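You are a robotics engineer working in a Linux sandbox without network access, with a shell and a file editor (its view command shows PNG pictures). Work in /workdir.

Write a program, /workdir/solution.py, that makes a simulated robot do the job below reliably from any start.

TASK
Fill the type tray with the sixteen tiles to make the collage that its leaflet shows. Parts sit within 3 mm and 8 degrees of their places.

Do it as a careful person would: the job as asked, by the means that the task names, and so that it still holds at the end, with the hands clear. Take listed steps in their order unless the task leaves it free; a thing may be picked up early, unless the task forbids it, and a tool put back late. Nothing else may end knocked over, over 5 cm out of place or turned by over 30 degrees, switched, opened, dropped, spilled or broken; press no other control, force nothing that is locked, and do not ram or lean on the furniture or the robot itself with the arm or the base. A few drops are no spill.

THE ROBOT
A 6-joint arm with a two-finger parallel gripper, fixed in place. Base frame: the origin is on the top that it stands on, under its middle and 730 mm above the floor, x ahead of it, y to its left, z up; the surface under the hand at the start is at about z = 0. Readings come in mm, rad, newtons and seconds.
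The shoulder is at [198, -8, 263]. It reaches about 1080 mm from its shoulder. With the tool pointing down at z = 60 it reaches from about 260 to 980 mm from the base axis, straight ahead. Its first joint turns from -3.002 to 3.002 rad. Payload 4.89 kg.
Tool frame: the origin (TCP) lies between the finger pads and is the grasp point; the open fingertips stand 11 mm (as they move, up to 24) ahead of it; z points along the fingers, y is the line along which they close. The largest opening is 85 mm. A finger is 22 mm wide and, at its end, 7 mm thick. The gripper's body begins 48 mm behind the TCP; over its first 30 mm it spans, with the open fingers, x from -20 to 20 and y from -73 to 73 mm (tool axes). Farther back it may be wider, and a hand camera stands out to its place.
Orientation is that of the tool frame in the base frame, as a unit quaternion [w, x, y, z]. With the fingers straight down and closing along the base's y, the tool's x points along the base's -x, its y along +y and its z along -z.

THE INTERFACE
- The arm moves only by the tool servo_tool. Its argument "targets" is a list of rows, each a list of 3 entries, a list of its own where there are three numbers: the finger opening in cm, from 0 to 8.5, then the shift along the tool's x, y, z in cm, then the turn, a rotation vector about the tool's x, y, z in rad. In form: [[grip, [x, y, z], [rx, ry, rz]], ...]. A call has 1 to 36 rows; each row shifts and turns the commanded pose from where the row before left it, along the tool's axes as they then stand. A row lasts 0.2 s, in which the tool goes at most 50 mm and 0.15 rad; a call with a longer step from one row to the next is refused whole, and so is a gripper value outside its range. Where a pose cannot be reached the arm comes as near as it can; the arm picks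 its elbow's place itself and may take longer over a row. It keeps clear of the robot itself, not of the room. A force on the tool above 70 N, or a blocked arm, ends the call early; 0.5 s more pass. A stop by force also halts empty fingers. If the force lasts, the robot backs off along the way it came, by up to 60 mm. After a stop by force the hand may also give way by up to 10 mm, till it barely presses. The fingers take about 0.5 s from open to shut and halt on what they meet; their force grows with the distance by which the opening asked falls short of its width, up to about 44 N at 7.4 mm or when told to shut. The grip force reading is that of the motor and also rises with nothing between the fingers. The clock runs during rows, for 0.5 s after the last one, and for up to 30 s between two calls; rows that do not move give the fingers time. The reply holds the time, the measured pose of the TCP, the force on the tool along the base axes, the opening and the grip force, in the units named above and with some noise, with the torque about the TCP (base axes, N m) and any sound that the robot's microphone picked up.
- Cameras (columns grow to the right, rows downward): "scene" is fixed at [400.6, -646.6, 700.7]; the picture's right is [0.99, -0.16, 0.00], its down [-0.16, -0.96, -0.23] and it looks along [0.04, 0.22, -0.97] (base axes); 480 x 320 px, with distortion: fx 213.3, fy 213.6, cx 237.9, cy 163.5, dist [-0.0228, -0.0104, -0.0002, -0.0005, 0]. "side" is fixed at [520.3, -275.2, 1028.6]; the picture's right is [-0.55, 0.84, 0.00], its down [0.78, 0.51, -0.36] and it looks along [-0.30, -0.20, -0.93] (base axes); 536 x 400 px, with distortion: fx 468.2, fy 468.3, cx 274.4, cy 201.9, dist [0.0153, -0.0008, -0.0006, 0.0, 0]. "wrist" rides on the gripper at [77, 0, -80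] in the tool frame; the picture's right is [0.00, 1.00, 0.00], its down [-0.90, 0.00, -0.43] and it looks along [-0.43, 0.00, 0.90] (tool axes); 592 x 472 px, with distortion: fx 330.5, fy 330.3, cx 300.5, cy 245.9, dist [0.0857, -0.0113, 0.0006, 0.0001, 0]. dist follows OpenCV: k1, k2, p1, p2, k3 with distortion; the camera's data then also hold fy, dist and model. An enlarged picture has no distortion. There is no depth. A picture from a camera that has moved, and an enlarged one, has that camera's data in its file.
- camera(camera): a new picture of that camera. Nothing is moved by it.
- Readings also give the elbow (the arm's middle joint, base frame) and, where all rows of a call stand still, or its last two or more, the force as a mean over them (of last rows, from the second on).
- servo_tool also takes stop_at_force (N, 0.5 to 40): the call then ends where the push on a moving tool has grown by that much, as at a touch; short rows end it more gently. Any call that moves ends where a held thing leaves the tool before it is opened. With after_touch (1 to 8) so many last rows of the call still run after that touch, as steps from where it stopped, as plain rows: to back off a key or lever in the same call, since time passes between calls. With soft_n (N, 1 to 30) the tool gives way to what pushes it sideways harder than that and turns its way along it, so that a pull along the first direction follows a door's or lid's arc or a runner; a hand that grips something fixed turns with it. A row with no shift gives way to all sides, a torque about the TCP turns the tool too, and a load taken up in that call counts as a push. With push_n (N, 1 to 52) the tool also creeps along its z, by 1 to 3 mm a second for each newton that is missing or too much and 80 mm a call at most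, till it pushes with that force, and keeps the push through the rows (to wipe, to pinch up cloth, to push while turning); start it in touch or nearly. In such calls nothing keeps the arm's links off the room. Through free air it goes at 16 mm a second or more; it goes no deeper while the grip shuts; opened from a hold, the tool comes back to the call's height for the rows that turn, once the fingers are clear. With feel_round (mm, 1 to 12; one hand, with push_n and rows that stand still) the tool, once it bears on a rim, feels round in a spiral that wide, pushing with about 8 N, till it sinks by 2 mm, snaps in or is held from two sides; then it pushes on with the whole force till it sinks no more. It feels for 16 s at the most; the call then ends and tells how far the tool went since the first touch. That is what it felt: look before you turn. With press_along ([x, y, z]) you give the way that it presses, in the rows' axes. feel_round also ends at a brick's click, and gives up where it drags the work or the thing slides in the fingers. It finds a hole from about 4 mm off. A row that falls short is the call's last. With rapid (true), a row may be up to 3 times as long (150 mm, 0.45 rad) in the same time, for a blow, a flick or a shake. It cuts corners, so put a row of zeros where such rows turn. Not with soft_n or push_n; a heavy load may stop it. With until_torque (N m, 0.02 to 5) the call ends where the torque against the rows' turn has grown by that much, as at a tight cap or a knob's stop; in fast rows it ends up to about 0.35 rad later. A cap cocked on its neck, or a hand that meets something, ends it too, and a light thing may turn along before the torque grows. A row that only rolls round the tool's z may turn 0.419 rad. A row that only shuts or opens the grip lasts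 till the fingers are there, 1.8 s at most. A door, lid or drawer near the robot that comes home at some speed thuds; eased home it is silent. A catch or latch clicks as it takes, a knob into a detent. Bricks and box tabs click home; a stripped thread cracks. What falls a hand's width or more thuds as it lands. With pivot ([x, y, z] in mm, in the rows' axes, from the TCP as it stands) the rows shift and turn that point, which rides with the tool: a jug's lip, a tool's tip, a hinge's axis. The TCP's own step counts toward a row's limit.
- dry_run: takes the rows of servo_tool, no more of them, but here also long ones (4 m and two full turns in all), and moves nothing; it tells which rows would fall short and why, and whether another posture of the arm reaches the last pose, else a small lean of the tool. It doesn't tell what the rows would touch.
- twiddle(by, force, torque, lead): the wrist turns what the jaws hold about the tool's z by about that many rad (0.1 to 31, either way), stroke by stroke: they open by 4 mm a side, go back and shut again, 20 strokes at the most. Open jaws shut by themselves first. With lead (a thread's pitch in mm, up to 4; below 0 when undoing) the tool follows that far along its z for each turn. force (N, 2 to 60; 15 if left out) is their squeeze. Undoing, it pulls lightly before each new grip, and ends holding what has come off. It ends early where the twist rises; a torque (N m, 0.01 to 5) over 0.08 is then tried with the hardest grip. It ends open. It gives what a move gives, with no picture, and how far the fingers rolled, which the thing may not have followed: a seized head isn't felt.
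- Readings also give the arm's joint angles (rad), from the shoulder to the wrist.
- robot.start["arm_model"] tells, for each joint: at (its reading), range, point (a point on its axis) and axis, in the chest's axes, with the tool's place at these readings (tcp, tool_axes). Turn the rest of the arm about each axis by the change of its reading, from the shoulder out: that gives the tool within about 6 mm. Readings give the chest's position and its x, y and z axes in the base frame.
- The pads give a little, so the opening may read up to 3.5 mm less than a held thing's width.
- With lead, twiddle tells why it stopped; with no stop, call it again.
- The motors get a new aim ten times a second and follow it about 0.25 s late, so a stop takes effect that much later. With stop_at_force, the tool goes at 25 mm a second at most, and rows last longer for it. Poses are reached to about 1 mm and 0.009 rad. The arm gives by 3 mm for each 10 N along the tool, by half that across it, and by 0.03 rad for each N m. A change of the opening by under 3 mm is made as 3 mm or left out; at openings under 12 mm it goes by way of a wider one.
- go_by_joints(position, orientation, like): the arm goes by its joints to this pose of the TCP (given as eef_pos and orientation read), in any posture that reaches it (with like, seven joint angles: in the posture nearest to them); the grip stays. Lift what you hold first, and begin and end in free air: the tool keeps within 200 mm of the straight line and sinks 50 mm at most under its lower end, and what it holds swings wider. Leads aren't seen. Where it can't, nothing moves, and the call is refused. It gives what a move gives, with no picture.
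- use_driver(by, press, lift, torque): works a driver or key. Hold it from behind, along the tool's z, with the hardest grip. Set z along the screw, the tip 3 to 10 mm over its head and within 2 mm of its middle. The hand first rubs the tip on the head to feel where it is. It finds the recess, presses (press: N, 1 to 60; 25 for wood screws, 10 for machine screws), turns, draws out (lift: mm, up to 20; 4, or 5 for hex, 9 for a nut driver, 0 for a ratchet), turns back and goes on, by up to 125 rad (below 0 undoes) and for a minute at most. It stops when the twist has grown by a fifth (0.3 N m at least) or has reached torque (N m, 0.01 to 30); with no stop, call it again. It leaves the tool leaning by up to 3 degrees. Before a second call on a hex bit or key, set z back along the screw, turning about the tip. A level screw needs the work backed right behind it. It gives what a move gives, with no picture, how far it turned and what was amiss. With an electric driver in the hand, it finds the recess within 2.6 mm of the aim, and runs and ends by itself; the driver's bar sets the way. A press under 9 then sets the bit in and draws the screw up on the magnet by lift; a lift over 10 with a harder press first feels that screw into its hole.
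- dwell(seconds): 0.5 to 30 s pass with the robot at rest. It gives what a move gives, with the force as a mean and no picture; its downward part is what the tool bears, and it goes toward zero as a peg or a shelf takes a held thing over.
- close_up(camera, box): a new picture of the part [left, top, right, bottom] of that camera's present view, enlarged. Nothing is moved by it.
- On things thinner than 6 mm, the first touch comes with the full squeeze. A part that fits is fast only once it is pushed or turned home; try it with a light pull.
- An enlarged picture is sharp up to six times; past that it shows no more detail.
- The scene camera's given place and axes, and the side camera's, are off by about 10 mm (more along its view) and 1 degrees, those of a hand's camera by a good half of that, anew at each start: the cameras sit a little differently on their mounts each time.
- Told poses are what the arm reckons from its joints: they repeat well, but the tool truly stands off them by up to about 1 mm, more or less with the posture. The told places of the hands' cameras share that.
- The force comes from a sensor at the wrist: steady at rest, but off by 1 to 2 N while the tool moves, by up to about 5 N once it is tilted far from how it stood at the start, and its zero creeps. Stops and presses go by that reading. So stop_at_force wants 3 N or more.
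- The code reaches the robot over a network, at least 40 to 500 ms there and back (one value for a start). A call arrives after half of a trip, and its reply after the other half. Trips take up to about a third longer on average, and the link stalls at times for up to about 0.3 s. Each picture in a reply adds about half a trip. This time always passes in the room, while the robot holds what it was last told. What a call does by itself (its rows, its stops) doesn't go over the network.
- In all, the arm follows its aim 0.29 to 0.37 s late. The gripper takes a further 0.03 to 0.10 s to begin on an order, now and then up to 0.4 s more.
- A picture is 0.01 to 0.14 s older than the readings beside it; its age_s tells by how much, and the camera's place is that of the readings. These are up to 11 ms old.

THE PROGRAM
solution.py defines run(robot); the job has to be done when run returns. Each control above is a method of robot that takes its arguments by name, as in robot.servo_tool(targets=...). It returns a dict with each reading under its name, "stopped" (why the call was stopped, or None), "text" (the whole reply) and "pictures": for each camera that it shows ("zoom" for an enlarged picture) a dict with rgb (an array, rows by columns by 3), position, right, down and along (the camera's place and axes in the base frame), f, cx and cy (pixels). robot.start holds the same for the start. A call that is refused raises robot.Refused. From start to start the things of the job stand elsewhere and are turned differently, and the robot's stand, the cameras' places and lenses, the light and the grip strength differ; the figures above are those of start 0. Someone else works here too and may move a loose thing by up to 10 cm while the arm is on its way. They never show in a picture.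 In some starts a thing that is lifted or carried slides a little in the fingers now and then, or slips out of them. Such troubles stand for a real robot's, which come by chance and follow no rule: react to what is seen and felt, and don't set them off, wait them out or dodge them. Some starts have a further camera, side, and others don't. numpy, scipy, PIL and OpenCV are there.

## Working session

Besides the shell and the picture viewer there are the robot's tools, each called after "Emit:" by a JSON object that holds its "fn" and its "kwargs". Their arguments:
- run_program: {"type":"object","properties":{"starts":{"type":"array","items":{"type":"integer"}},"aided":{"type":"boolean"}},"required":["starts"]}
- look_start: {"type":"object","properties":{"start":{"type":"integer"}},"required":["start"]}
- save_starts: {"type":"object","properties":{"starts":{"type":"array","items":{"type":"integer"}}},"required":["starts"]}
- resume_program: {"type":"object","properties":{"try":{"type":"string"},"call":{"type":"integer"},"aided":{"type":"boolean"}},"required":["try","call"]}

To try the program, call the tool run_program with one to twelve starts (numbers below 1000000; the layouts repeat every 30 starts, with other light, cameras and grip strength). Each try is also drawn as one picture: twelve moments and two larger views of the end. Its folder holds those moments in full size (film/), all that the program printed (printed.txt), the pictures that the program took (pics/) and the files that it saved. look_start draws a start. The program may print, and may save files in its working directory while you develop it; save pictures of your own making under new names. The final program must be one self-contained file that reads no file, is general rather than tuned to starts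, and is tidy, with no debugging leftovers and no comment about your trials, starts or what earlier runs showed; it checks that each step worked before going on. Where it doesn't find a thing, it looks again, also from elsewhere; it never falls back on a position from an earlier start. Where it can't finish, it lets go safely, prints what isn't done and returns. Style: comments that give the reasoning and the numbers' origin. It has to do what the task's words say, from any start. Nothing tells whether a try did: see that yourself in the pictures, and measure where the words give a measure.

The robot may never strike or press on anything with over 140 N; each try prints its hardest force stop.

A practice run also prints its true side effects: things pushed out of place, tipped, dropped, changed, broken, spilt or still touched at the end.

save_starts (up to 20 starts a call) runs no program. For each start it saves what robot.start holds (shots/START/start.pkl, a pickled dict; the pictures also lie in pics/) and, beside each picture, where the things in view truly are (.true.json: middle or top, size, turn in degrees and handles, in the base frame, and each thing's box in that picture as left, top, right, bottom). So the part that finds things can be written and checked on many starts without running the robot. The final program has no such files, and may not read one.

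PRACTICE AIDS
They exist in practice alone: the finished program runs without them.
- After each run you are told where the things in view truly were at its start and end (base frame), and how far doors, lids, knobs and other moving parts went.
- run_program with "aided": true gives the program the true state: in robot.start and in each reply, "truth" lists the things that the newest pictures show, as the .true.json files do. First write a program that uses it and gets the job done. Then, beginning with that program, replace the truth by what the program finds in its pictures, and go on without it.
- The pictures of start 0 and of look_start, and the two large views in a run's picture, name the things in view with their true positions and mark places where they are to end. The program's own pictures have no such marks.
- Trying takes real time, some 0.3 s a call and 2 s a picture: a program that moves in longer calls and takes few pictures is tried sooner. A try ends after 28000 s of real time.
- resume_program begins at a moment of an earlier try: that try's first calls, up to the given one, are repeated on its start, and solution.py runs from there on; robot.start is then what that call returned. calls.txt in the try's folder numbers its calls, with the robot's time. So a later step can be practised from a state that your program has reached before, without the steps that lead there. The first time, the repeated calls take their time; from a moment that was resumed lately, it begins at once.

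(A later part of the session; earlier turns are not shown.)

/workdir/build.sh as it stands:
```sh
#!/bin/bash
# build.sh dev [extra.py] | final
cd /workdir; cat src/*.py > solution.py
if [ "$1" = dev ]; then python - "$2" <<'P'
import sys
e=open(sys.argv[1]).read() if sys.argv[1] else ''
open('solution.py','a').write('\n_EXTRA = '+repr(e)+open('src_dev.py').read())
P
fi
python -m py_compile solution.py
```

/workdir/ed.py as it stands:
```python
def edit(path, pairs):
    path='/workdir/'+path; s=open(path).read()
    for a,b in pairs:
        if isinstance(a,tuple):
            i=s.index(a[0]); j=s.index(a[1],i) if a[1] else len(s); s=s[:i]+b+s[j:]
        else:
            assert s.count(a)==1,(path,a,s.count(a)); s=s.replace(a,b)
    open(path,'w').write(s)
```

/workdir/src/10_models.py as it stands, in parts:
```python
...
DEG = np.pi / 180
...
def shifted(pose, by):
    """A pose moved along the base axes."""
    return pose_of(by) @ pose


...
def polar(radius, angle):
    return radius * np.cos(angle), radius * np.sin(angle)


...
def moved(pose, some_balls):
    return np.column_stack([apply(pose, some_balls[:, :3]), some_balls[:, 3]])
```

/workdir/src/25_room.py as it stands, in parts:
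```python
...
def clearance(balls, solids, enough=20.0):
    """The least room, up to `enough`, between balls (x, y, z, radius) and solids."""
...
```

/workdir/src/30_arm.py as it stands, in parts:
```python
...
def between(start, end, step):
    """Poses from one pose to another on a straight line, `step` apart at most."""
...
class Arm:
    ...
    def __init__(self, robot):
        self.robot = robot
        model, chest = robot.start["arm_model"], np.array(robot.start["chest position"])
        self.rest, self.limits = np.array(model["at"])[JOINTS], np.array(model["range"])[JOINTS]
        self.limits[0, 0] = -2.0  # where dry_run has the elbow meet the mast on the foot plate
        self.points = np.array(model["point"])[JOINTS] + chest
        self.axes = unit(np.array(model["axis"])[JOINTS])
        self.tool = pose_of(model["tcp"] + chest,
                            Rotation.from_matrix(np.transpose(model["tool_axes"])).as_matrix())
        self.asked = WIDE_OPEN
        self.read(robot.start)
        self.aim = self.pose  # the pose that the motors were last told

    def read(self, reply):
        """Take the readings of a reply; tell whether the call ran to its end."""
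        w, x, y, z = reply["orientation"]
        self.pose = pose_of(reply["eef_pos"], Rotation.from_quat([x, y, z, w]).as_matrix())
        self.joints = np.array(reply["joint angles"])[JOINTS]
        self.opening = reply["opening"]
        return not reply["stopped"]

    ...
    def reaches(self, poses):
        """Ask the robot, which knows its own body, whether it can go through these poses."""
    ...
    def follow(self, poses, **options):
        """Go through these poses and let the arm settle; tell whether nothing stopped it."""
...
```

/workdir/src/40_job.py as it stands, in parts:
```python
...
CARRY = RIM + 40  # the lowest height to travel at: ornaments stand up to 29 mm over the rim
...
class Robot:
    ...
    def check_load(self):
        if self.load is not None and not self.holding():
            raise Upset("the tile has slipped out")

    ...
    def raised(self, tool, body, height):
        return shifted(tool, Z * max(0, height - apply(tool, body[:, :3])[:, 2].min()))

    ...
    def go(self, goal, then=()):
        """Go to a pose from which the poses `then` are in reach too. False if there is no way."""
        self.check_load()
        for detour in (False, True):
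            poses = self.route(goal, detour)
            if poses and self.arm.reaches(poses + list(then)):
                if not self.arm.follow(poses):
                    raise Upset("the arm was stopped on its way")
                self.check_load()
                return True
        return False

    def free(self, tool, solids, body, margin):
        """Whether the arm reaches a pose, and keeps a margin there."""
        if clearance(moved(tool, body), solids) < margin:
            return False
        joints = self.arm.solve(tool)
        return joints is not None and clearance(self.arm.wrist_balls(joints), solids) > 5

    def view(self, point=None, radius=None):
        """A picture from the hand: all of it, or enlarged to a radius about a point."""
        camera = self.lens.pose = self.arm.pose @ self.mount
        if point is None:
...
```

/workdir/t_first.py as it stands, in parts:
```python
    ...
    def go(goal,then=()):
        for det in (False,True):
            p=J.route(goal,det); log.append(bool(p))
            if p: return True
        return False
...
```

```bash
cd /workdir; cat > /tmp/e.py <<'E'
exec(open('/workdir/ed.py').read())
edit('src/30_arm.py',[("self.limits[0, 0] = -2.0  # where dry_run has the elbow meet the mast on the foot plate",
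"self.limits[0, 0] = -1.93  # about where dry_run has the elbow meet the robot's own mast")])
edit('src/40_job.py',[("""                self.check_load()
                return True
        return False

    def free(""","""                self.check_load()
                return True
        return self.back_out() and self.go(goal, then)

    def back_out(self):
        \"\"\"Close by the robot's body even the way straight up can be barred. If it is, rise on
        a slant instead, and tell whether that worked.\"\"\"
        arm, body = self.arm, self.body()
        top = self.raised(arm.aim, body, CARRY + 70)
        if arm.reaches(between(arm.aim, top, 25)):
            return False
        solids = self.room.solids(without=self.load)
        needed = min(5, clearance(moved(arm.aim, body), solids) - 1)
        for length, heading in itertools.product((40, 100), (0, -45, 45, -90, 90)):
            poses = between(arm.aim, shifted(top, (*polar(length, heading * DEG), 0)), 10)
            if all(clearance(moved(pose, body), solids) > needed for pose in poses) and arm.reaches(poses):
                return arm.follow(poses)
        return False

    def free(""")])
E
python /tmp/e.py; cat t_first.py; python summ.py 14_22 14_18 | cut -c1-2500; grep -E "lower_in|==|measure_load|find_room|approach" runs/014_start22/log.txt | cut -c1-200 | head -90
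```

```text
# offline: first route from each saved start
from rv import *
for s in (map(int,sys.argv[1:]) if sys.argv[1:] else sorted(int(x) for x in os.listdir('shots'))):
    st=pickle.load(open(f'shots/{s}/start.pkl','rb'))
    class R: start=st
    J=Job(R); room=J.room
    room.board,score=find_board([View(p) for p in st['pictures'].values()])
    room.leaflet = room.board @ pose_of((0, BOARD_SIZE[1] / 2 + 10, -BOARD_TOP))
    log=[]
    def go(goal,then=()):
        for det in (False,True):
            p=J.route(goal,det); log.append(bool(p))
            if p: return True
        return False
    J.go=go; J.view=lambda:0
    try: J.overview(0); ok=True
    except Stuck: ok=False
    S=room.solids(); j=J.arm.solve(J.arm.aim,J.arm.joints)
    print(s,ok,len(log),round(float(score),2),J.arm.pose[:3,3],J.arm.joints,j is not None,round(float(clearance(moved(J.arm.pose,J.body()),S,200))),round(float(clearance(J.arm.wrist_balls(J.arm.joints),S,200))))
## 014_start18 no 0 firm 11 | first 0.61(cream die) | sight 0.66(blue domino)#80 | load 0.53(yellow knob)#70 | sits 0.31(red thimble)#92 | tray 0.71#23 | doubts 3
    blue thimble 141 lower_in False first 0.1 [-0.28  0.33  9.04] [ 0.09  0.07 -0.22] F [-0.6  1.1  0.5] ; 540 red thimble slid #78 True [ 0.  0. -5.  0. -0. -2.] ; blue domino 581 lower_in False first 6.9 [-0.24  0.12  3.03] [-0.26 -0.19  0.05] F [0.1 1.9 8.3] ; 585 blue domino slid #84 True [-0. -2. -3. -6. -1. -1.] ; blue domino 592 lower_in False first 0.9 [-0.3   0.15  8.23] [ 0.78 -0.2  -0.11] F [-0.6  1.8 -0.8] ; blue domino 602 lower_in False first 1.7 [ 0.12 -0.38  7.28] [-0.02 -0.28  0.1 ] F [-0.4  1.2 -0.6] ; #92 red thimble lead 0.00 q0.31(s0.36
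## 014_start22 no 0 firm 15 | first 0.46(teal cog) | sight 0.36(cream cork)#41 | load 0.55(black finial)#71 | sits 0.30(black star)#112 | tray 0.61#22 | doubts 3
    blue thimble 158 lower_in False first 0.5 [-0.86 -0.09  8.23] [0.04 0.17 0.06] F [0.2 1.5 1.1] ; 171 set_down blue thimble [191.4 -456.7 14.1 y-90.1 t0.1] ; blue thimble 198 lower_in False first 0.4 [-0.63 -0.55  8.36] [-0.09  0.15  0.13] F [-0.1 -0.2 -0.1] ; 212 set_down blue thimble [191.6 -457.6 14.0 y-90.0 t0.1] ; !! take: Upset the grip did not take ; cream cork 330 lower_in False first -0.8 [ 0.04  0.41 10.45] [-0.01  0.01 -0.02] F [0.1 0.4 0.5] ; teal cog 373 lower_in False first 0.6 [-2.62 -0.07  3.78] [-0.06  0.22  0.18] F [1.4 1.9 1.3] ; 387 set_down teal cog [191.2 -441.9 15.9 y-90.0 t0.2] ; yellow bobbin 578 lower_in False first -0.3 [ 0.41 -0.12  8.74] [ 0.12  0.2  -0.15] F [ 0.3 -0.6 -0.1] ; pink knob 623 lower_in False first 0.3 [0.48 0.93 9.5 ] [0.04 0.23 0.04] F [ 0.1 -0.2  0.7] ; pink bobbin 670 lower_in False first -0.2 [-0.1   0.27  9.66] [-0.07 -0.21 -0.18] F [ 0.   0.1 -0.4] ; cream cog 751 lower_in False first 0.1 [-0.88 -0.15  6.83] [-0.03  0.51  0.18] F [ 1.2 -0.1 -0.4] ; 764 set_down cream cog [191.2 -634.4 14.5 y-90.1 t0.2] ; #112 black star lead -0.07 q0.30(s0.36
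46 find_room board [307.5 -457.5 12.0 y-90.1 t0.0] leaflet [-12.5 188.5 -12.0 y0.0 t0.0] tray [372.2 -466.9 36.2 y-82.3 t0.0] white [ 0.06 -0.04  5.14] mount [-0.35 -0.01  0.58] [-1.82 -5.94  5.29]
== black star [482.2 -751.2 9.4 y-40.9 t18.0]
100 approach black star cost 0.4 w 22 tip 10 spare 20 lean 12
113 measure_load #20 True q0.59(s0.69 b0.71 t0.70 x0.00) best 0.71 d [-0.15  0.02 -0.87] [0.64 0.87 0.17]
120 lower_in True first 10.1 [ 0.47  0.17 -0.12] [-0.09 -0.18  0.06] F [-0.4  0.4  0.2]
== blue thimble [99.4 -491.2 0.0 y150.9 t0.0]
135 approach blue thimble cost 0.0 w 18 tip 0 spare 20 lean 0
150 measure_load #26 True q0.73(s0.79 b0.86 t0.75 x0.00) best 0.84 d [-0.92 -0.06  0.51] [0.08 0.66 0.22]
158 lower_in False first 0.5 [-0.86 -0.09  8.23] [0.04 0.17 0.06] F [0.2 1.5 1.1]
178 approach blue thimble cost 0.0 w 18 tip 0 spare 20 lean 0
191 measure_load #30 True q0.66(s0.72 b0.85 t0.75 x0.00) best 0.81 d [-0.5  -0.04  0.21] [0.22 0.58 0.15]
198 lower_in False first 0.4 [-0.63 -0.55  8.36] [-0.09  0.15  0.13] F [-0.1 -0.2 -0.1]
221 approach blue thimble cost 1.0 w 18 tip 0 spare 20 lean 0
237 measure_load #34 True q0.82(s0.88 b0.87 t0.82 x0.00) best 0.77 d [0.24 0.21 0.36] [ 0.26 -0.27  0.07]
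244 lower_in True first 9.7 [-0.14  0.25  0.32] [ 0.43  0.02 -0.1 ] F [-0.3 -0.4  0.9]
== red domino [337.7 -784.5 12.0 y8.8 t0.0]
252 approach red domino cost 0.0 w 20 tip 0 spare 20 lean 0
266 measure_load #38 True q0.83(s0.86 b0.92 t0.78 x0.00) best 0.92 d [-0.93  0.04  0.33] [0.43 0.8  0.26]
274 lower_in True first 1.2 [-0.09 -0.21  0.67] [-0.18  0.03  0.01] F [-0.2 -0.3  0. ]
== cream cork [164.9 -816.4 12.0 y117.7 t0.0]
286 approach cream cork cost 0.0 w 19 tip 0 spare 20 lean 0
308 approach cream cork cost 0.0 w 19 tip 0 spare 20 lean 0
323 measure_load #45 True q0.78(s0.82 b0.90 t0.90 x0.00) best 0.91 d [-0.32 -0.02  0.71] [ 0.15 -0.14 -0.09]
330 lower_in False first -0.8 [ 0.04  0.41 10.45] [-0.01  0.01 -0.02] F [0.1 0.4 0.5]
335 measure_load #47 True q0.79(s0.84 b0.87 t0.88 x0.00) best 0.94 d [ 0.34 -0.06 -0.11] [-0.21 -0.28 -0.16]
342 lower_in True first -0.0 [0.06 0.12 0.3 ] [-0.17  0.17  0.04] F [0.3 0.5 1.1]
== teal cog [115.9 -691.9 0.0 y2.1 t0.0]
352 approach teal cog cost 0.0 w 14 tip 0 spare 20 lean 0
366 measure_load #51 True q0.65(s0.83 b0.90 t0.47 x0.00) best 0.75 d [-0.03 -0.1  -0.27] [-0.14 -0.54  0.19]
373 lower_in False first 0.6 [-2.62 -0.07  3.78] [-0.06  0.22  0.18] F [1.4 1.9 1.3]
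395 approach teal cog cost 0.0 w 14 tip 0 spare 20 lean 0
409 measure_load #55 True q0.69(s0.89 b0.90 t0.47 x0.00) best 0.73 d [-0.41  0.05  0.04] [ 0.59 -0.48  0.31]
415 lower_in True first 10.1 [ 0.12 -0.32 -0.06] [ 0.12 -0.32  0.04] F [ 0.6 -0.3  1.2]
== teal nut [282.2 -180.8 12.0 y131.7 t0.0]
424 approach teal nut cost 1.0 w 20 tip 0 spare 20 lean 0
439 measure_load #59 True q0.78(s0.91 b0.91 t0.55 x0.00) best 0.86 d [ 0.15 -0.39  0.25] [-0.13 -0.03 -0.33]
446 lower_in True first 9.7 [ 0.18 -0.58  0.28] [-0.28  0.29 -0.1 ] F [ 0.5 -0.9  0.4]
== cream die [423.2 -214.8 12.0 y103.6 t0.0]
455 approach cream die cost 0.0 w 17 tip 0 spare 20 lean 0
472 measure_load #63 True q0.68(s0.88 b0.85 t0.48 x0.00) best 0.67 d [-0.05 -0.09  0.17] [0.21 0.34 0.06]
478 lower_in True first 9.7 [ 0.04 -0.46  0.28] [-0.14 -0.09 -0.  ] F [ 1.  -0.4 -0.7]
== green reel [270.1 -257.6 12.0 y-0.0 t0.0]
487 approach green reel cost 0.0 w 20 tip 0 spare 20 lean 0
501 measure_load #67 True q0.75(s0.80 b0.88 t0.77 x0.00) best 0.85 d [-0.61 -0.07  0.36] [0.09 0.09 0.18]
508 lower_in True first 9.4 [-0.    0.14  0.57] [-0.04 -0.01  0.17] F [ 0.2 -0.6 -0.4]
== black finial [193.9 -157.7 12.0 y-0.1 t0.0]
520 approach black finial cost 4.0 w 18 tip 20 spare 20 lean 20
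534 measure_load #71 True q0.55(s0.76 b0.52 t0.64 x0.00) best 0.36 d [ 1.19 -0.46 -0.13] [-0.2   0.36 -0.23]
542 lower_in True first 1.4 [-0.18  0.36  0.82] [-0.03 -0.09  0.16] F [-0.9 -2.7  0.5]
== yellow bobbin [364.1 -167.7 12.0 y90.5 t0.0]
555 approach yellow bobbin cost 0.0 w 18 tip 0 spare 20 lean 0
571 measure_load #75 True q0.74(s0.76 b0.94 t0.76 x0.00) best 0.88 d [-0.74 -0.19  0.2 ] [ 0.1  -0.01  0.2 ]
578 lower_in False first -0.3 [ 0.41 -0.12  8.74] [ 0.12  0.2  -0.15] F [ 0.3 -0.6 -0.1]
583 measure_load #77 True q0.66(s0.73 b0.94 t0.77 x0.04) best 0.79 d [1.21 0.3  0.61] [ 0.95 -3.55  0.22]
591 lower_in True first -0.2 [ 0.15 -0.15  0.78] [-0.05  0.09  0.32] F [1.2 2.9 2.4]
== pink knob [343.9 -702.5 12.0 y33.3 t0.0]
602 approach pink knob cost 0.0 w 23 tip 0 spare 20 lean 0
616 measure_load #81 True q0.66(s0.71 b0.87 t0.81 x0.00) best 0.83 d [-0.04 -0.07 -0.43] [-0.14  0.49  0.14]
623 lower_in False first 0.3 [0.48 0.93 9.5 ] [0.04 0.23 0.04] F [ 0.1 -0.2  0.7]
627 measure_load #83 True q0.78(s0.84 b0.88 t0.82 x0.00) best 0.82 d [ 0.14 -0.1   0.03] [-0.03 -0.46 -0.03]
635 lower_in True first 0.6 [ 0.4   0.33 -0.36] [-0.02 -0.2  -0.37] F [ 0.1 -0.6  0.7]
== pink bobbin [393.8 -281.5 12.0 y73.1 t0.0]
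647 approach pink bobbin cost 0.0 w 18 tip 0 spare 20 lean 0
663 measure_load #87 True q0.78(s0.82 b0.90 t0.73 x0.00) best 0.88 d [-0.96 -0.13  0.96] [-0.24 -0.06  0.02]
670 lower_in False first -0.2 [-0.1   0.27  9.66] [-0.07 -0.21 -0.18] F [ 0.   0.1 -0.4]
674 measure_load #89 True q0.80(s0.84 b0.90 t0.73 x0.00) best 0.86 d [ 0.21 -0.05 -0.07] [-0.12 -0.24  0.01]
682 lower_in True first -0.3 [-0.07  0.17  0.33] [0.15 0.23 0.19] F [ 0.  -0.3  3.1]
== yellow knob [478.2 -149.9 10.4 y51.0 t26.4]
693 approach yellow knob cost 2.6 w 23 tip 10 spare 20 lean 17
708 measure_load #93 True q0.57(s0.77 b0.90 t0.44 x0.00) best 0.62 d [ 1.3  -1.16 -2.31] [-0.36 -1.06  0.58]
715 lower_in True first 10.3 [ 0.04  0.04 -0.33] [ 0.19  0.1  -0.03] F [ 0.2 -0.2 -0.2]
== cream cog [145.7 -589.5 12.0 y68.7 t0.0]
728 approach cream cog cost 0.0 w 14 tip 0 spare 20 lean 0
743 measure_load #97 True q0.63(s0.85 b0.91 t0.43 x0.00) best 0.69 d [-0.42 -0.06  0.03] [ 0.12  0.47 -0.1 ]
751 lower_in False first 0.1 [-0.88 -0.15  6.83] [-0.03  0.51  0.18] F [ 1.2 -0.1 -0.4]
773 approach cream cog cost 0.0 w 14 tip 0 spare 20 lean 0
786 measure_load #101 True q0.63(s0.84 b0.91 t0.44 x0.00) best 0.72 d [-1.34 -0.05  0.32] [0.12 0.07 0.16]
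793 lower_in True first 9.2 [-0.14  0.12  0.78] [-0.    0.29 -0.12] F [-0.6 -0.5 -0.3]
== red thimble [319.5 -643.7 12.0 y64.1 t0.0]
804 approach red thimble cost 0.0 w 18 tip 0 spare 20 lean 0
820 measure_load #105 True q0.70(s0.74 b0.89 t0.71 x0.00) best 0.80 d [-0.49 -0.24  0.67] [-0.38  0.32 -0.05]
828 lower_in True first 1.0 [0.07 0.32 0.93] [-0.05  0.11 -0.18] F [-0.6 -0.8  0.3]
== blue domino [163.7 -314.3 12.0 y-1.0 t0.0]
837 approach blue domino cost 0.0 w 20 tip 0 spare 20 lean 0
851 measure_load #109 True q0.70(s0.77 b0.85 t0.87 x0.01) best 0.86 d [-0.77 -0.04  0.11] [0.33 0.71 0.3 ]
857 lower_in True first 9.8 [-0.13  0.1   0.17] [ 0.09 -0.25 -0.15] F [-0.1 -0.6  0.8]
```

```bash
cd /workdir; ./build.sh dev; python t_first.py 2>&1 | cut -c1-150
```

```text
0 True 1 0.67 [ 166.2 -469.3  288.4] [-1.63  0.01  1.98  1.98  1.57 -1.63] True 197 200
1 True 1 0.75 [418.8 120.8 334.1] [-0.04 -0.3   2.11  1.81  1.57 -0.04] True 198 200
2 True 1 0.63 [ 415.2 -280.8  338.6] [-0.97 -0.11  1.95  1.84  1.57 -0.97] True 195 197
3 True 1 0.69 [ -91.  -770.5  274.4] [-1.94  0.74  0.99  1.73  1.57 -1.94] True 197 200
4 True 1 0.68 [ 394.8 -343.4  289.5] [-1.08  0.    1.98  1.98  1.57 -1.08] True 190 200
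5 True 1 0.58 [ 321.2 -381.8  321.1] [-1.26 -0.07  1.96  1.89  1.57 -1.26] True 200 200
6 True 1 0.64 [ 436.3 -299.1  336. ] [-0.95 -0.03  1.89  1.85  1.57 -0.95] True 175 175
7 True 1 0.75 [ 387.1 -320.5  276.9] [-1.07 -0.04  2.05  2.02  1.57 -1.07] True 200 200
8 True 1 0.72 [ 110.1 -538.   269.7] [-1.73  0.17  1.85  2.02  1.57 -1.73] True 200 200
9 True 1 0.68 [ 121.7 -434.   287.9] [-1.74 -0.1   2.08  1.98  1.57 -1.74] True 177 200
10 True 1 0.7 [  77.7 -631.1  281. ] [-1.76  0.36  1.57  1.93  1.57 -1.76] True 200 200
11 True 1 0.75 [ 426.8 -445.2  313.2] [-1.11  0.21  1.68  1.89  1.57 -1.12] True 173 185
12 True 1 0.72 [   2.1 -634.4  263.4] [-1.87  0.39  1.58  1.97  1.57 -1.87] True 200 200
13 True 1 0.64 [ -57.4 -575.2  348.7] [-2.    0.21  1.58  1.8   1.57 -2.  ] True 200 200
14 True 1 0.69 [427.6 -91.8 351.1] [-0.61 -0.31  2.07  1.76  1.57 -0.61] True 189 182
15 True 1 0.57 [ 351.2 -368.   269.2] [-1.19  0.    2.04  2.04  1.57 -1.19] True 192 200
16 True 1 0.66 [ 384.5 -382.9  331.7] [-1.14  0.02  1.85  1.87  1.57 -1.14] True 200 200
17 True 1 0.7 [ -44.6 -558.4  304.5] [-1.99  0.2   1.72  1.92  1.57 -1.99] True 200 200
18 True 1 0.66 [ 319.4 -441.6  263.1] [-1.3   0.11  1.94  2.05  1.57 -1.31] True 170 200
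19 True 1 0.65 [ 299.4 -362.   301.8] [-1.3  -0.13  2.06  1.94  1.57 -1.3 ] True 191 200
20 True 1 0.66 [444.4 -89.2 301.3] [-0.57 -0.23  2.15  1.92  1.57 -0.57] True 152 168
21 True 1 0.54 [ 440.8 -424.8  275.4] [-1.08  0.23  1.76  1.99  1.57 -1.08] True 143 173
22 True 1 0.7 [496.2 -92.9 297.6] [-0.52 -0.09  2.04  1.96  1.57 -0.52] True 113 127
23 True 1 0.6 [ 497.8 -386.5  340.2] [-0.95  0.21  1.61  1.82  1.57 -0.95] True 123 115
24 True 1 0.71 [584.2 -83.2 282.2] [-0.41  0.13  1.86  1.99  1.57 -0.41] True 55 39
25 True 1 0.62 [ 341.6 -513.9  273.4] [-1.3   0.27  1.72  1.98  1.57 -1.3 ] True 200 200
26 True 1 0.7 [ 342.9 -498.4  340. ] [-1.29  0.18  1.64  1.83  1.57 -1.29] True 200 200
27 True 1 0.65 [ 543.7 -116.1  356.9] [-0.51 -0.01  1.81  1.8   1.57 -0.51] True 86 69
28 True 1 0.65 [   1.4 -638.5  312.4] [-1.87  0.36  1.49  1.85  1.57 -1.87] True 200 200
29 True 1 0.68 [ 453.  -286.6  284.8] [-0.91  0.02  1.97  1.99  1.57 -0.91] True 137 159
```

Emit:
{"fn": "run_program", "kwargs": {"starts": [15,23,24,25,26,27,28,29]}}

```text
start 15: the program ran to its end; ended at 813 s after 427 calls; force stops 0; side effects: none; picture: runs/017_start15/film.png
truly, at the start (base frame, mm): type tray middle [266.0, -428.0, 25.0], turned -4.0 degrees; teal cog tile middle [166.0, -829.0, 23.0], turned 66.0 degrees; cream cork tile middle [180.0, -715.0, 29.0], turned -2.0 degrees; red domino tile middle [286.0, -760.0, 25.0], turned 80.0 degrees; blue thimble tile middle [116.0, -741.0, 17.0], turned -174.0 degrees; black star tile middle [287.0, -615.0, 26.0], turned -137.0 degrees; pink knob tile middle [489.0, -780.0, 21.0], turned -80.0 degrees; yellow bobbin tile middle [280.0, -144.0, 27.0], turned 143.0 degrees; black finial tile middle [218.0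, -113.0, 32.0], turned -4.0 degrees; green reel tile middle [448.0, -323.0, 30.0], turned -18.0 degrees; cream die tile middle [293.0, -265.0, 27.0], turned -85.0 degrees; teal nut tile middle [405.0, -227.0, 26.0], turned 150.0 degrees; blue domino tile middle [116.0, -275.0, 19.0], turned 3.0 degrees; red thimble tile middle [400.0, -817.0, 29.0], turned 108.0 degrees; cream cog tile middle [114.0, -633.0, 20.0], turned 51.0 degrees; yellow knob tile middle [462.0, -197.0, 28.0], turned -121.0 degrees
truly, at the end (base frame, mm): type tray middle [266.0, -428.0, 25.0], turned -4.0 degrees; teal cog tile middle [180.0, -373.0, 40.0], turned -4.0 degrees; cream cork tile middle [221.0, -376.0, 43.0], turned 176.0 degrees; red domino tile middle [269.0, -379.0, 39.0], turned -4.0 degrees; blue thimble tile middle [317.0, -382.0, 43.0], turned 177.0 degrees; black star tile middle [358.0, -385.0, 40.0], turned -4.0 degrees; pink knob tile middle [172.0, -415.0, 42.0], turned 86.0 degrees; yellow bobbin tile middle [216.0, -418.0, 41.0], turned -4.0 degrees; black finial tile middle [261.0, -420.0, 46.0], turned 176.0 degrees; green reel tile middle [297.0, -423.0, 44.0], turned -94.0 degrees; cream die tile middle [329.0, -425.0, 41.0], turned 176.0 degrees; teal nut tile middle [361.0, -427.0, 40.0], turned -4.0 degrees; blue domino tile middle [180.0, -456.0, 39.0], turned -4.0 degrees; red thimble tile middle [227.0, -459.0, 43.0], turned 176.0 degrees; cream cog tile middle [265.0, -461.0, 40.0], turned -94.0 degrees; yellow knob tile middle [302.0, -464.0, 42.0], turned 176.0 degrees
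All sixteen tiles sit in the tray.
real 805s cpu 70s robot 813s pics 117

start 23: the program ran to its end; ended at 653 s after 345 calls; force stops 0; side effects: none; picture: runs/017_start23/film.png
truly, at the start (base frame, mm): type tray middle [323.0, -456.0, 25.0], turned -1.0 degrees; teal cog tile middle [207.0, -760.0, 26.0], turned -23.0 degrees; cream cork tile middle [118.0, -773.0, 17.0], turned -136.0 degrees; red domino tile middle [323.0, -722.0, 25.0], turned -31.0 degrees; blue thimble tile middle [156.0, -551.0, 29.0], turned -49.0 degrees; black star tile middle [423.0, -742.0, 26.0], turned 74.0 degrees; pink knob tile middle [294.0, -603.0, 28.0], turned -87.0 degrees; yellow bobbin tile middle [343.0, -100.0, 27.0], turned -90.0 degrees; black finial tile middle [161.0, -266.0, 32.0], turned 41.0 degrees; green reel tile middle [321.0, -201.0, 30.0], turned -24.0 degrees; cream die tile middle [349.0, -272.0, 27.0], turned 158.0 degrees; teal nut tile middle [404.0, -114.0, 26.0], turned -173.0 degrees; blue domino tile middle [234.0, -236.0, 25.0], turned -16.0 degrees; red thimble tile middle [432.0, -615.0, 29.0], turned 34.0 degrees; cream cog tile middle [114.0, -682.0, 20.0], turned 134.0 degrees; yellow knob tile middle [465.0, -120.0, 28.0], turned 143.0 degrees
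truly, at the end (base frame, mm): type tray middle [323.0, -456.0, 25.0], turned -1.0 degrees; teal cog tile middle [235.0, -406.0, 40.0], turned -91.0 degrees; cream cork tile middle [276.0, -406.0, 43.0], turned 179.0 degrees; red domino tile middle [324.0, -407.0, 39.0], turned 179.0 degrees; blue thimble tile middle [372.0, -408.0, 43.0], turned 179.0 degrees; black star tile middle [413.0, -410.0, 40.0], turned -1.0 degrees; pink knob tile middle [228.0, -447.0, 42.0], turned 88.0 degrees; yellow bobbin tile middle [273.0, -448.0, 41.0], turned 178.0 degrees; black finial tile middle [318.0, -449.0, 46.0], turned -92.0 degrees; green reel tile middle [354.0, -449.0, 44.0], turned 179.0 degrees; cream die tile middle [386.0, -450.0, 41.0], turned -1.0 degrees; teal nut tile middle [418.0, -452.0, 40.0], turned 179.0 degrees; blue domino tile middle [239.0, -487.0, 39.0], turned -2.0 degrees; red thimble tile middle [285.0, -489.0, 43.0], turned -1.0 degrees; cream cog tile middle [323.0, -489.0, 40.0], turned 89.0 degrees; yellow knob tile middle [361.0, -490.0, 42.0], turned 179.0 degrees
All sixteen tiles sit in the tray.
real 625s cpu 49s robot 653s pics 92

start 24: the program ran to its end; ended at 678 s after 345 calls; force stops 0; side effects: none; picture: runs/017_start24/film.png
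truly, at the start (base frame, mm): type tray middle [311.0, -450.0, 25.0], turned -90.0 degrees; teal cog tile middle [101.0, -675.0, 14.0], turned 121.0 degrees; cream cork tile middle [261.0, -638.0, 29.0], turned -14.0 degrees; red domino tile middle [357.0, -762.0, 25.0], turned -104.0 degrees; blue thimble tile middle [179.0, -733.0, 29.0], turned 151.0 degrees; black star tile middle [446.0, -649.0, 26.0], turned -69.0 degrees; pink knob tile middle [457.0, -585.0, 28.0], turned -88.0 degrees; yellow bobbin tile middle [515.0, -138.0, 12.0], turned -85.0 degrees; black finial tile middle [225.0, -209.0, 32.0], turned -97.0 degrees; green reel tile middle [404.0, -292.0, 30.0], turned 17.0 degrees; cream die tile middle [459.0, -278.0, 27.0], turned 110.0 degrees; teal nut tile middle [322.0, -154.0, 26.0], turned -152.0 degrees; blue domino tile middle [91.0, -284.0, 13.0], turned -159.0 degrees; red thimble tile middle [461.0, -817.0, 29.0], turned -36.0 degrees; cream cog tile middle [155.0, -531.0, 26.0], turned -161.0 degrees; yellow knob tile middle [461.0, -199.0, 28.0], turned 50.0 degrees
truly, at the end (base frame, mm): type tray middle [311.0, -450.0, 25.0], turned -90.0 degrees; teal cog tile middle [361.0, -361.0, 40.0], turned 0.0 degrees; cream cork tile middle [360.0, -402.0, 43.0], turned 90.0 degrees; red domino tile middle [361.0, -450.0, 39.0], turned 90.0 degrees; blue thimble tile middle [361.0, -498.0, 43.0], turned -90.0 degrees; black star tile middle [361.0, -539.0, 40.0], turned -90.0 degrees; pink knob tile middle [318.0, -355.0, 42.0], turned 90.0 degrees; yellow bobbin tile middle [318.0, -400.0, 41.0], turned -91.0 degrees; black finial tile middle [318.0, -445.0, 46.0], turned 0.0 degrees; green reel tile middle [318.0, -481.0,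 44.0], turned -90.0 degrees; cream die tile middle [319.0, -513.0, 41.0], turned -90.0 degrees; teal nut tile middle [318.0, -545.0, 40.0], turned -90.0 degrees; blue domino tile middle [278.0, -367.0, 39.0], turned 90.0 degrees; red thimble tile middle [278.0, -413.0, 43.0], turned -90.0 degrees; cream cog tile middle [278.0, -451.0, 40.0], turned 90.0 degrees; yellow knob tile middle [278.0, -489.0, 42.0], turned -90.0 degrees
All sixteen tiles sit in the tray.
real 651s cpu 57s robot 678s pics 93

start 25: the program ran to its end; ended at 690 s after 344 calls; force stops 0; side effects: none; picture: runs/017_start25/film.png
truly, at the start (base frame, mm): type tray middle [311.0, -450.0, 25.0], turned -90.0 degrees; teal cog tile middle [212.0, -623.0, 26.0], turned 180.0 degrees; cream cork tile middle [124.0, -721.0, 24.0], turned 130.0 degrees; red domino tile middle [444.0, -638.0, 25.0], turned 28.0 degrees; blue thimble tile middle [158.0, -371.0, 29.0], turned 59.0 degrees; black star tile middle [367.0, -636.0, 26.0], turned -75.0 degrees; pink knob tile middle [297.0, -654.0, 28.0], turned 156.0 degrees; yellow bobbin tile middle [398.0, -226.0, 27.0], turned 105.0 degrees; black finial tile middle [97.0, -295.0, 12.0], turned 101.0 degrees; green reel tile middle [338.0, -156.0, 30.0], turned -82.0 degrees; cream die tile middle [430.0, -316.0, 27.0], turned 139.0 degrees; teal nut tile middle [287.0, -226.0, 26.0], turned 104.0 degrees; blue domino tile middle [191.0, -250.0, 25.0], turned -90.0 degrees; red thimble tile middle [454.0, -817.0, 29.0], turned -143.0 degrees; cream cog tile middle [181.0, -559.0, 26.0], turned 27.0 degrees; yellow knob tile middle [461.0, -156.0, 28.0], turned 42.0 degrees
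truly, at the end (base frame, mm): type tray middle [311.0, -450.0, 25.0], turned -90.0 degrees; cream cork tile middle [360.0, -402.0, 43.0], turned -90.0 degrees; red domino tile middle [360.0, -450.0, 39.0], turned -90.0 degrees; blue thimble tile middle [360.0, -498.0, 43.0], turned -90.0 degrees; black star tile middle [360.0, -539.0, 40.0], turned -90.0 degrees; yellow bobbin tile middle [318.0, -400.0, 41.0], turned -90.0 degrees; black finial tile middle [318.0, -445.0, 46.0], turned 90.0 degrees; green reel tile middle [318.0, -481.0, 44.0], turned 180.0 degrees; cream die tile middle [318.0, -513.0, 41.0], turned -90.0 degrees; teal nut tile middle [318.0, -545.0, 40.0], turned -90.0 degrees; blue domino tile middle [278.0, -367.0, 39.0], turned -90.0 degrees; red thimble tile middle [278.0, -413.0, 43.0], turned 90.0 degrees; cream cog tile middle [278.0, -451.0, 40.0], turned -90.0 degrees; yellow knob tile middle [278.0, -489.0, 42.0], turned -90.0 degrees; pink bobbin tile middle [278.0, -534.0, 41.0], turned 90.0 degrees; white project board middle [305.0, -450.0, 6.0], turned -90.0 degrees
All sixteen tiles sit in the tray.
real 656s cpu 56s robot 690s pics 93

start 26: the program ran to its end; ended at 698 s after 351 calls; force stops 0; side effects: none; picture: runs/017_start26/film.png
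truly, at the start (base frame, mm): type tray middle [510.0, -119.0, 25.0], turned -139.0 degrees; teal cog tile middle [617.0, -465.0, 14.0], turned -176.0 degrees; cream cork tile middle [520.0, -359.0, 17.0], turned -114.0 degrees; red domino tile middle [789.0, -305.0, 25.0], turned 165.0 degrees; blue thimble tile middle [688.0, -397.0, 29.0], turned 21.0 degrees; black star tile middle [858.0, -212.0, 26.0], turned -178.0 degrees; pink knob tile middle [651.0, -175.0, 28.0], turned 126.0 degrees; yellow bobbin tile middle [351.0, 116.0, 27.0], turned -106.0 degrees; black finial tile middle [344.0, -37.0, 32.0], turned -38.0 degrees; green reel tile middle [366.0, 12.0, 30.0], turned -45.0 degrees; cream die tile middle [503.0, 102.0, 27.0], turned -84.0 degrees; teal nut tile middle [490.0, 200.0, 19.0], turned -52.0 degrees; blue domino tile middle [296.0, -156.0, 13.0], turned -89.0 degrees; red thimble tile middle [841.0, -146.0, 17.0], turned 125.0 degrees; cream cog tile middle [401.0, -250.0, 14.0], turned 119.0 degrees; yellow knob tile middle [413.0, 150.0, 28.0], turned 105.0 degrees
truly, at the end (base frame, mm): type tray middle [510.0, -119.0, 25.0], turned -139.0 degrees; teal cog tile middle [609.0, -98.0, 40.0], turned 41.0 degrees; cream cork tile middle [579.0, -124.0, 43.0], turned 41.0 degrees; red domino tile middle [543.0, -156.0, 39.0], turned 41.0 degrees; blue thimble tile middle [506.0, -187.0, 43.0], turned -139.0 degrees; black star tile middle [476.0, -214.0, 40.0], turned -139.0 degrees; pink knob tile middle [587.0, -61.0, 42.0], turned -49.0 degrees; yellow bobbin tile middle [553.0, -91.0, 41.0], turned 41.0 degrees; black finial tile middle [519.0, -120.0, 46.0], turned -49.0 degrees; green reel tile middle [492.0, -144.0, 44.0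], turned 131.0 degrees; cream die tile middle [468.0, -165.0, 41.0], turned 41.0 degrees; teal nut tile middle [444.0, -187.0, 40.0], turned -139.0 degrees; blue domino tile middle [552.0, -39.0, 39.0], turned 41.0 degrees; red thimble tile middle [517.0, -69.0, 43.0], turned -139.0 degrees; cream cog tile middle [488.0, -95.0, 40.0], turned -49.0 degrees; yellow knob tile middle [460.0, -119.0, 42.0], turned -139.0 degrees
All sixteen tiles sit in the tray.
real 672s cpu 59s robot 698s pics 91

start 27: the program ran to its end; ended at 676 s after 369 calls; force stops 0; side effects: none; picture: runs/017_start27/film.png
truly, at the start (base frame, mm): type tray middle [311.0, -450.0, 25.0], turned -90.0 degrees; teal cog tile middle [185.0, -808.0, 26.0], turned -10.0 degrees; cream cork tile middle [104.0, -567.0, 17.0], turned -106.0 degrees; red domino tile middle [501.0, -730.0, 19.0], turned 55.0 degrees; blue thimble tile middle [275.0, -747.0, 29.0], turned -27.0 degrees; black star tile middle [451.0, -580.0, 26.0], turned 73.0 degrees; pink knob tile middle [408.0, -792.0, 28.0], turned -166.0 degrees; yellow bobbin tile middle [299.0, -224.0, 27.0], turned -73.0 degrees; black finial tile middle [237.0, -111.0, 32.0], turned -128.0 degrees; green reel tile middle [432.0, -295.0, 30.0], turned 170.0 degrees; cream die tile middle [365.0, -224.0, 27.0], turned 40.0 degrees; teal nut tile middle [393.0, -171.0, 26.0], turned 0.0 degrees; blue domino tile middle [142.0, -324.0, 25.0], turned 52.0 degrees; red thimble tile middle [360.0, -696.0, 29.0], turned -20.0 degrees; cream cog tile middle [125.0, -487.0, 22.0], turned -143.0 degrees; yellow knob tile middle [446.0, -202.0, 28.0], turned 70.0 degrees
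truly, at the end (base frame, mm): type tray middle [311.0, -450.0, 25.0], turned -90.0 degrees; teal cog tile middle [360.0, -361.0, 40.0], turned -90.0 degrees; cream cork tile middle [360.0, -402.0, 43.0], turned -90.0 degrees; red domino tile middle [360.0, -450.0, 39.0], turned -90.0 degrees; blue thimble tile middle [360.0, -498.0, 43.0], turned 90.0 degrees; black star tile middle [360.0, -539.0, 40.0], turned -90.0 degrees; pink knob tile middle [318.0, -355.0, 42.0], turned 90.0 degrees; yellow bobbin tile middle [318.0, -400.0, 41.0], turned -90.0 degrees; black finial tile middle [319.0, -445.0, 46.0], turned 0.0 degrees; green reel tile middle [319.0, -481.0, 44.0], turned 0.0 degrees; cream die tile middle [318.0, -513.0, 41.0], turned -90.0 degrees; teal nut tile middle [319.0, -545.0, 40.0], turned -90.0 degrees; blue domino tile middle [278.0, -367.0, 39.0], turned -90.0 degrees; red thimble tile middle [278.0, -413.0, 43.0], turned 90.0 degrees; cream cog tile middle [278.0, -451.0, 40.0], turned 0.0 degrees; yellow knob tile middle [278.0, -488.0, 42.0], turned -90.0 degrees
All sixteen tiles sit in the tray.
real 660s cpu 64s robot 676s pics 103

start 28: the program ran to its end; ended at 827 s after 494 calls; force stops 0; side effects: none; picture: runs/017_start28/film.png
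truly, at the start (base frame, mm): type tray middle [264.0, -471.0, 25.0], turned -80.0 degrees; teal cog tile middle [110.0, -630.0, 14.0], turned -113.0 degrees; cream cork tile middle [120.0, -790.0, 23.0], turned 133.0 degrees; red domino tile middle [339.0, -816.0, 25.0], turned -169.0 degrees; blue thimble tile middle [114.0, -521.0, 17.0], turned -155.0 degrees; black star tile middle [413.0, -712.0, 26.0], turned -79.0 degrees; pink knob tile middle [371.0, -652.0, 28.0], turned 125.0 degrees; yellow bobbin tile middle [343.0, -150.0, 27.0], turned -90.0 degrees; black finial tile middle [190.0, -298.0, 32.0], turned -1.0 degrees; green reel tile middle [334.0, -221.0, 30.0], turned -169.0 degrees; cream die tile middle [427.0, -521.0, 27.0], turned 51.0 degrees; teal nut tile middle [267.0, -150.0, 26.0], turned -90.0 degrees; blue domino tile middle [118.0, -321.0, 13.0], turned -84.0 degrees; red thimble tile middle [403.0, -581.0, 29.0], turned 165.0 degrees; cream cog tile middle [268.0, -674.0, 26.0], turned -87.0 degrees; yellow knob tile middle [481.0, -162.0, 24.0], turned -111.0 degrees
truly, at the end (base frame, mm): type tray middle [264.0, -471.0, 25.0], turned -80.0 degrees; teal cog tile middle [298.0, -374.0, 40.0], turned 100.0 degrees; cream cork tile middle [305.0, -415.0, 43.0], turned -80.0 degrees; red domino tile middle [312.0, -462.0, 39.0], turned -80.0 degrees; blue thimble tile middle [321.0, -510.0, 43.0], turned 100.0 degrees; black star tile middle [329.0, -550.0, 40.0], turned -80.0 degrees; pink knob tile middle [255.0, -376.0, 42.0], turned 10.0 degrees; yellow bobbin tile middle [263.0, -421.0, 41.0], turned 100.0 degrees; black finial tile middle [270.0, -464.0, 46.0], turned 10.0 degrees; green reel tile middle [277.0, -500.0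, 44.0], turned 98.0 degrees; cream die tile middle [282.0, -532.0, 41.0], turned -80.0 degrees; teal nut tile middle [288.0, -563.0, 40.0], turned 99.0 degrees; blue domino tile middle [218.0, -395.0, 39.0], turned 100.0 degrees; red thimble tile middle [226.0, -440.0, 43.0], turned -81.0 degrees; cream cog tile middle [232.0, -478.0, 40.0], turned -170.0 degrees; yellow knob tile middle [239.0, -515.0, 42.0], turned 100.0 degrees
All sixteen tiles sit in the tray.
real 807s cpu 88s robot 827s pics 131

start 29: the program ran to its end; ended at 772 s after 365 calls; force stops 0; side effects: none; picture: runs/017_start29/film.png
truly, at the start (base frame, mm): type tray middle [311.0, -450.0, 25.0], turned -90.0 degrees; teal cog tile middle [245.0, -831.0, 22.0], turned 90.0 degrees; cream cork tile middle [118.0, -702.0, 21.0], turned 162.0 degrees; red domino tile middle [407.0, -629.0, 25.0], turned -155.0 degrees; blue thimble tile middle [141.0, -628.0, 29.0], turned -147.0 degrees; black star tile middle [486.0, -821.0, 20.0], turned 168.0 degrees; pink knob tile middle [327.0, -723.0, 28.0], turned -27.0 degrees; yellow bobbin tile middle [343.0, -181.0, 27.0], turned 73.0 degrees; black finial tile middle [221.0, -168.0, 32.0], turned 0.0 degrees; green reel tile middle [444.0, -321.0, 30.0], turned 19.0 degrees; cream die tile middle [403.0, -221.0, 27.0], turned 179.0 degrees; teal nut tile middle [283.0, -271.0, 26.0], turned -94.0 degrees; blue domino tile middle [103.0, -315.0, 13.0], turned -109.0 degrees; red thimble tile middle [490.0, -744.0, 22.0], turned -95.0 degrees; cream cog tile middle [204.0, -628.0, 26.0], turned 150.0 degrees; yellow knob tile middle [450.0, -492.0, 28.0], turned 17.0 degrees
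truly, at the end (base frame, mm): type tray middle [311.0, -450.0, 25.0], turned -90.0 degrees; teal cog tile middle [360.0, -361.0, 40.0], turned 0.0 degrees; cream cork tile middle [360.0, -403.0, 43.0], turned -90.0 degrees; red domino tile middle [360.0, -450.0, 39.0], turned -90.0 degrees; blue thimble tile middle [360.0, -499.0, 43.0], turned 90.0 degrees; black star tile middle [360.0, -540.0, 40.0], turned -90.0 degrees; pink knob tile middle [319.0, -355.0, 42.0], turned 180.0 degrees; yellow bobbin tile middle [318.0, -400.0, 41.0], turned -90.0 degrees; black finial tile middle [318.0, -445.0, 46.0], turned 90.0 degrees; green reel tile middle [318.0, -481.0, 44.0], turned -91.0 degrees; cream die tile middle [318.0, -514.0, 41.0], turned 90.0 degrees; teal nut tile middle [318.0, -545.0, 40.0], turned 90.0 degrees; blue domino tile middle [278.0, -368.0, 39.0], turned 90.0 degrees; red thimble tile middle [278.0, -413.0, 43.0], turned -90.0 degrees; cream cog tile middle [278.0, -452.0, 40.0], turned 0.0 degrees; yellow knob tile middle [278.0, -489.0, 42.0], turned -90.0 degrees
All sixteen tiles sit in the tray.
real 723s cpu 53s robot 772s pics 96
```

```bash
cd /workdir; python summ.py 17 | cut -c1-1600
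```

```text
## 017_start15 no 1 firm 12 | first 0.64(yellow knob) | sight 0.68(black finial)#76 | load 0.41(black finial)#78 | sits 0.35(black finial)#117 | tray 0.36#87 | doubts 1
    green reel 332 lower_in False first -1.1 [-0.75 -0.04 10.68] [ 0.06  0.15 -0.05] F [-0.2  0.   0.5] ; green reel 342 lower_in False first -0.2 [ 0.56 -0.23  9.92] [ 0.31 -0.32  0.25] F [-0.8 -0.2  0.5] ; green reel 353 lower_in False first -0.5 [ 0.37 -0.52 10.26] [-0.24 -0.21 -0.16] F [-0.4  0.2  1. ] ; green reel 364 lower_in False first -0.2 [-0.03  0.34 10.01] [ 0.33 -0.1   0.18] F [-0.9 -0.3  0.6] ; green reel 375 lower_in False first -0.5 [0.02 0.01 9.96] [ 0.2  -0.23  0.15] F [0.  0.2 0.6] ; green reel 387 lower_in False first -0.4 [ 0.23 -0.35 10.3 ] [-0.08  0.01  0.01] F [-0.6 -0.2  1.2] ; 400 set_down green reel [298.8 -641.6 12.1 y-0.2 t0.1] ; green reel 424 lower_in False first -1.9 [-0.47  0.17 11.91] [-0.17  0.03 -0.14] F [-0.4 -0.4  1.1] ; green reel 435 lower_in False first -1.4 [-0.55 -0.3  11.1 ] [-0.41 -0.04  0.25] F [-0.6  0.1  0.2] ; green reel 446 lower_in False first -1.2 [-0.23  0.06 11.02] [0.02 0.06 0.14] F [-0.8 -0.3  0.8] ; yellow bobbin 544 lower_in False first 0.3 [0.54 0.09 9.18] [-0.06 -0.15  0.44] F [-0.3  0.9  0.1] ; cream cog 688 lower_in False first -0.3 [-0.12 -0.42 10.22] [ 0.23 -0.1  -0.22] F [-0.5 -0.1  0.6] ; 731 blue domino None ; 739 blue domino cost 4.0 w 55 tip 40 spare 20 lean 42 ; 763 set_down blue domino [191.5 -593.4 12.4 y0.1 t0.1]
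## 017_start23 no 0 firm 2 | first 0.64(cream cork) | sight 0.62(pink bobbin)#67 | load 0.56(black finial)#55 | sits 0.34(black finial)#90 | tray 0.41#19 | doubts 1
    stopped: stopped in row 12: the held thing left the tool; the commanded pose is now the measured ; 336 find_tile green reel [347.3 -344.0 12.0 y68.1 t0.0] ; stopped: stopped in row 17: the held thing left the tool; the commanded pose is now the measured ; 494 find_tile pink bobbin [365.0 -214.4 12.0 y45.6 t0.0]
## 017_start24 no 0 firm 4 | first 0.54(cream die) | sight 0.56(yellow bobbin)#62 | load 0.61(yellow bobbin)#65 | sits 0.34(cream die)#92 | tray 0.67#19 | doubts 0
    cream die 296 lower_in False first 0.8 [ 0.54 -0.27  8.71] [-0.06  0.05  0.13] F [0.4 0.3 0.5] ; !! take: Upset the tile is not where it was ; 349 verify black finial False ; 364 find_tile black finial [264.2 -133.1 12.0 y-7.7 t0.0] ; 395 yellow bobbin None ; 402 yellow bobbin cost 11.0 w 49 tip 110 spare 20 lean 12 ; 433 set_down yellow bobbin [194.3 -699.7 28.0 y-150.6 t95.0] ; 440 yellow bobbin cost 8.1 w 34 tip 40 spare 20 lean 48
## 017_start25 no 0 firm 2 | first 0.36(teal nut) | sight 0.52(black finial)#52 | load 0.50(black finial)#55 | sits 0.31(red thimble)#91 | tray 0.65#43 | doubts 1
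    336 black finial None ; 342 black finial cost 12.0 w 31 tip 120 spare 20 lean 5 ; 366 set_down black finial [198.2 -753.9 28.4 y-149.4 t94.8] ; 374 black finial cost 7.1 w 18 tip 40 spare 20 lean 49 ; 390 black finial slid #55 True [-1. -0. -4. -1.  8. -0.] ; 403 set_down black finial [191.2 -740.8 12.8 y-89.9 t0.3]
## 017_start26 no 4 firm 7 | first 0.43(cream cog) | sight 0.69(cream cog)#77 | load 0.37(cream die)#44 | sits 0.37(black star)#90 | tray 0.42#27 | doubts 0
    cream die 305 lower_in False first 0.4 [-0.32  0.58  9.46] [0.15 0.1  0.1 ] F [-0.4 -0.1  0.9] ; black finial 380 lower_in False first 0.7 [0.2  0.02 7.  ] [ 0.11 -0.2   0.17] F [-0.3 -1.   0.9] ; 393 set_down black finial [598.0 -331.0 12.6 y-150.2 t0.1] ; 576 take False
## 017_start27 no 0 firm 2 | first 0.41(blue domino) | sight 0.67(teal nut)#42 | load 0.51(black finial)#56 | sits 0.36(teal cog)#101 | tray 0.65#19 | doubts 0
    115 blue thimble None ; 115 blue thimble None ; 122 blue thimble None ; 154 set_down blue thimble [191.0 -674.6 12.2 y150.1 t0.4] ; 568 blue domino None ; 575 blue domino cost 7.0 w 39 tip 70 spare 20 lean 50 ; !! take: Upset the tile is not where it was ; 579 verify blue domino False ; 626 find_tile blue domino [141.9 -324.2 12.0 y52.4 t0.0]
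## 017_start28 no 10 firm 8 | first 0.00(black finial) | sight 0.35(green reel)#52 | load 0.44(red thimble)#113 | sits 0.27(black star)#126 | tray 0.46#28 | doubts 2
    70 survey missing ['black finial'] ; 103 black star slid #20 True [-0. -1. -1. -2.  6. -1.] ; !! take: Upset the tile is not where it was ; blue thimble 152 lower_in False first 0.0 [ 0.52 -0.61  9.95] [-0.15  0.05 -0.08] F [-1.1 -0.8  0.6] ; 182 red domino slid #35 True [-1.  0. -5.  0.  2.  0.] ; red domino 188 lower_in False first 1.2 [-0.23  0.09  7.25] [ 0.11 -0.13  0.12] F [-0.1  0.9 -0.6] ; 200 set_down red domino [223.8 -258.5 23.4 y-89.9 t0.3] ; !! take: Upset the grip did not take ; !! take: Upset the grip did not take ; !! take: Upset the grip did not take ; stopped: stopped in row 5: the held thing left the tool; the commanded pose is now the measured o ; 514 find_tile black finial [189.1 -296.6 12.0 y80.8 t0.0] ; 529 black finial slid #85 True [-0. -0. -2. -0.  6. -0.] ; 709 red thimble slid #111 True [-1.  0. -1.  1.  6.  2.] ; 712 red thimble slid #113 True [-2.  1. -1.  5.  7.  4.] ; red thimble 722 lower_in False first 1.1 [-0.77 -0.29  4.72] [-0.27 -0.24 -0.03] F [-2.4  2.   1.6] ; 735 set_down red thimble [404.3 -210.7 16.3 y-89.8 t0.2] ; #126 black star lead -0.07 q0.27(s0.39 ; #127 red thimble lead 0.02 q0.32(s0.40
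## 017_start29 no 1 firm 7 | first 0.69(pink knob) | sight 0.72(teal cog)#45 | load 0.53(teal cog)#44 | sits 0.39(teal cog)#96 | tray 0.75#75 | doubts 0
    blue thimble 161 lower_in False first 0.7 [0.71 0.48 9.21] [-0.06 -0.28  0.14] F [0.2 0.2 1.2] ; red domino 205 lower_in False first 0.3 [-0.5 -0.1  6.1] [ 0.13 -0.12 -0.13] F [ 0.2  0.4 -0.5] ; 218 set_down red domino [356.5 -642.8 13.7 y-90.1 t0.1] ; cream cork 287 lower_in False first -1.2 [-0.52  0.37 10.44] [-0.14  0.07 -0.07] F [ 0.1  1.  -1.2] ; teal cog 330 lower_in False first 3.4 [0.48 0.93 3.63] [ 0.27 -0.24  0.05] F [0.3 2.6 7.4] ; 345 set_down teal cog [187.8 -754.3 15.4 y-89.9 t0.2]
```

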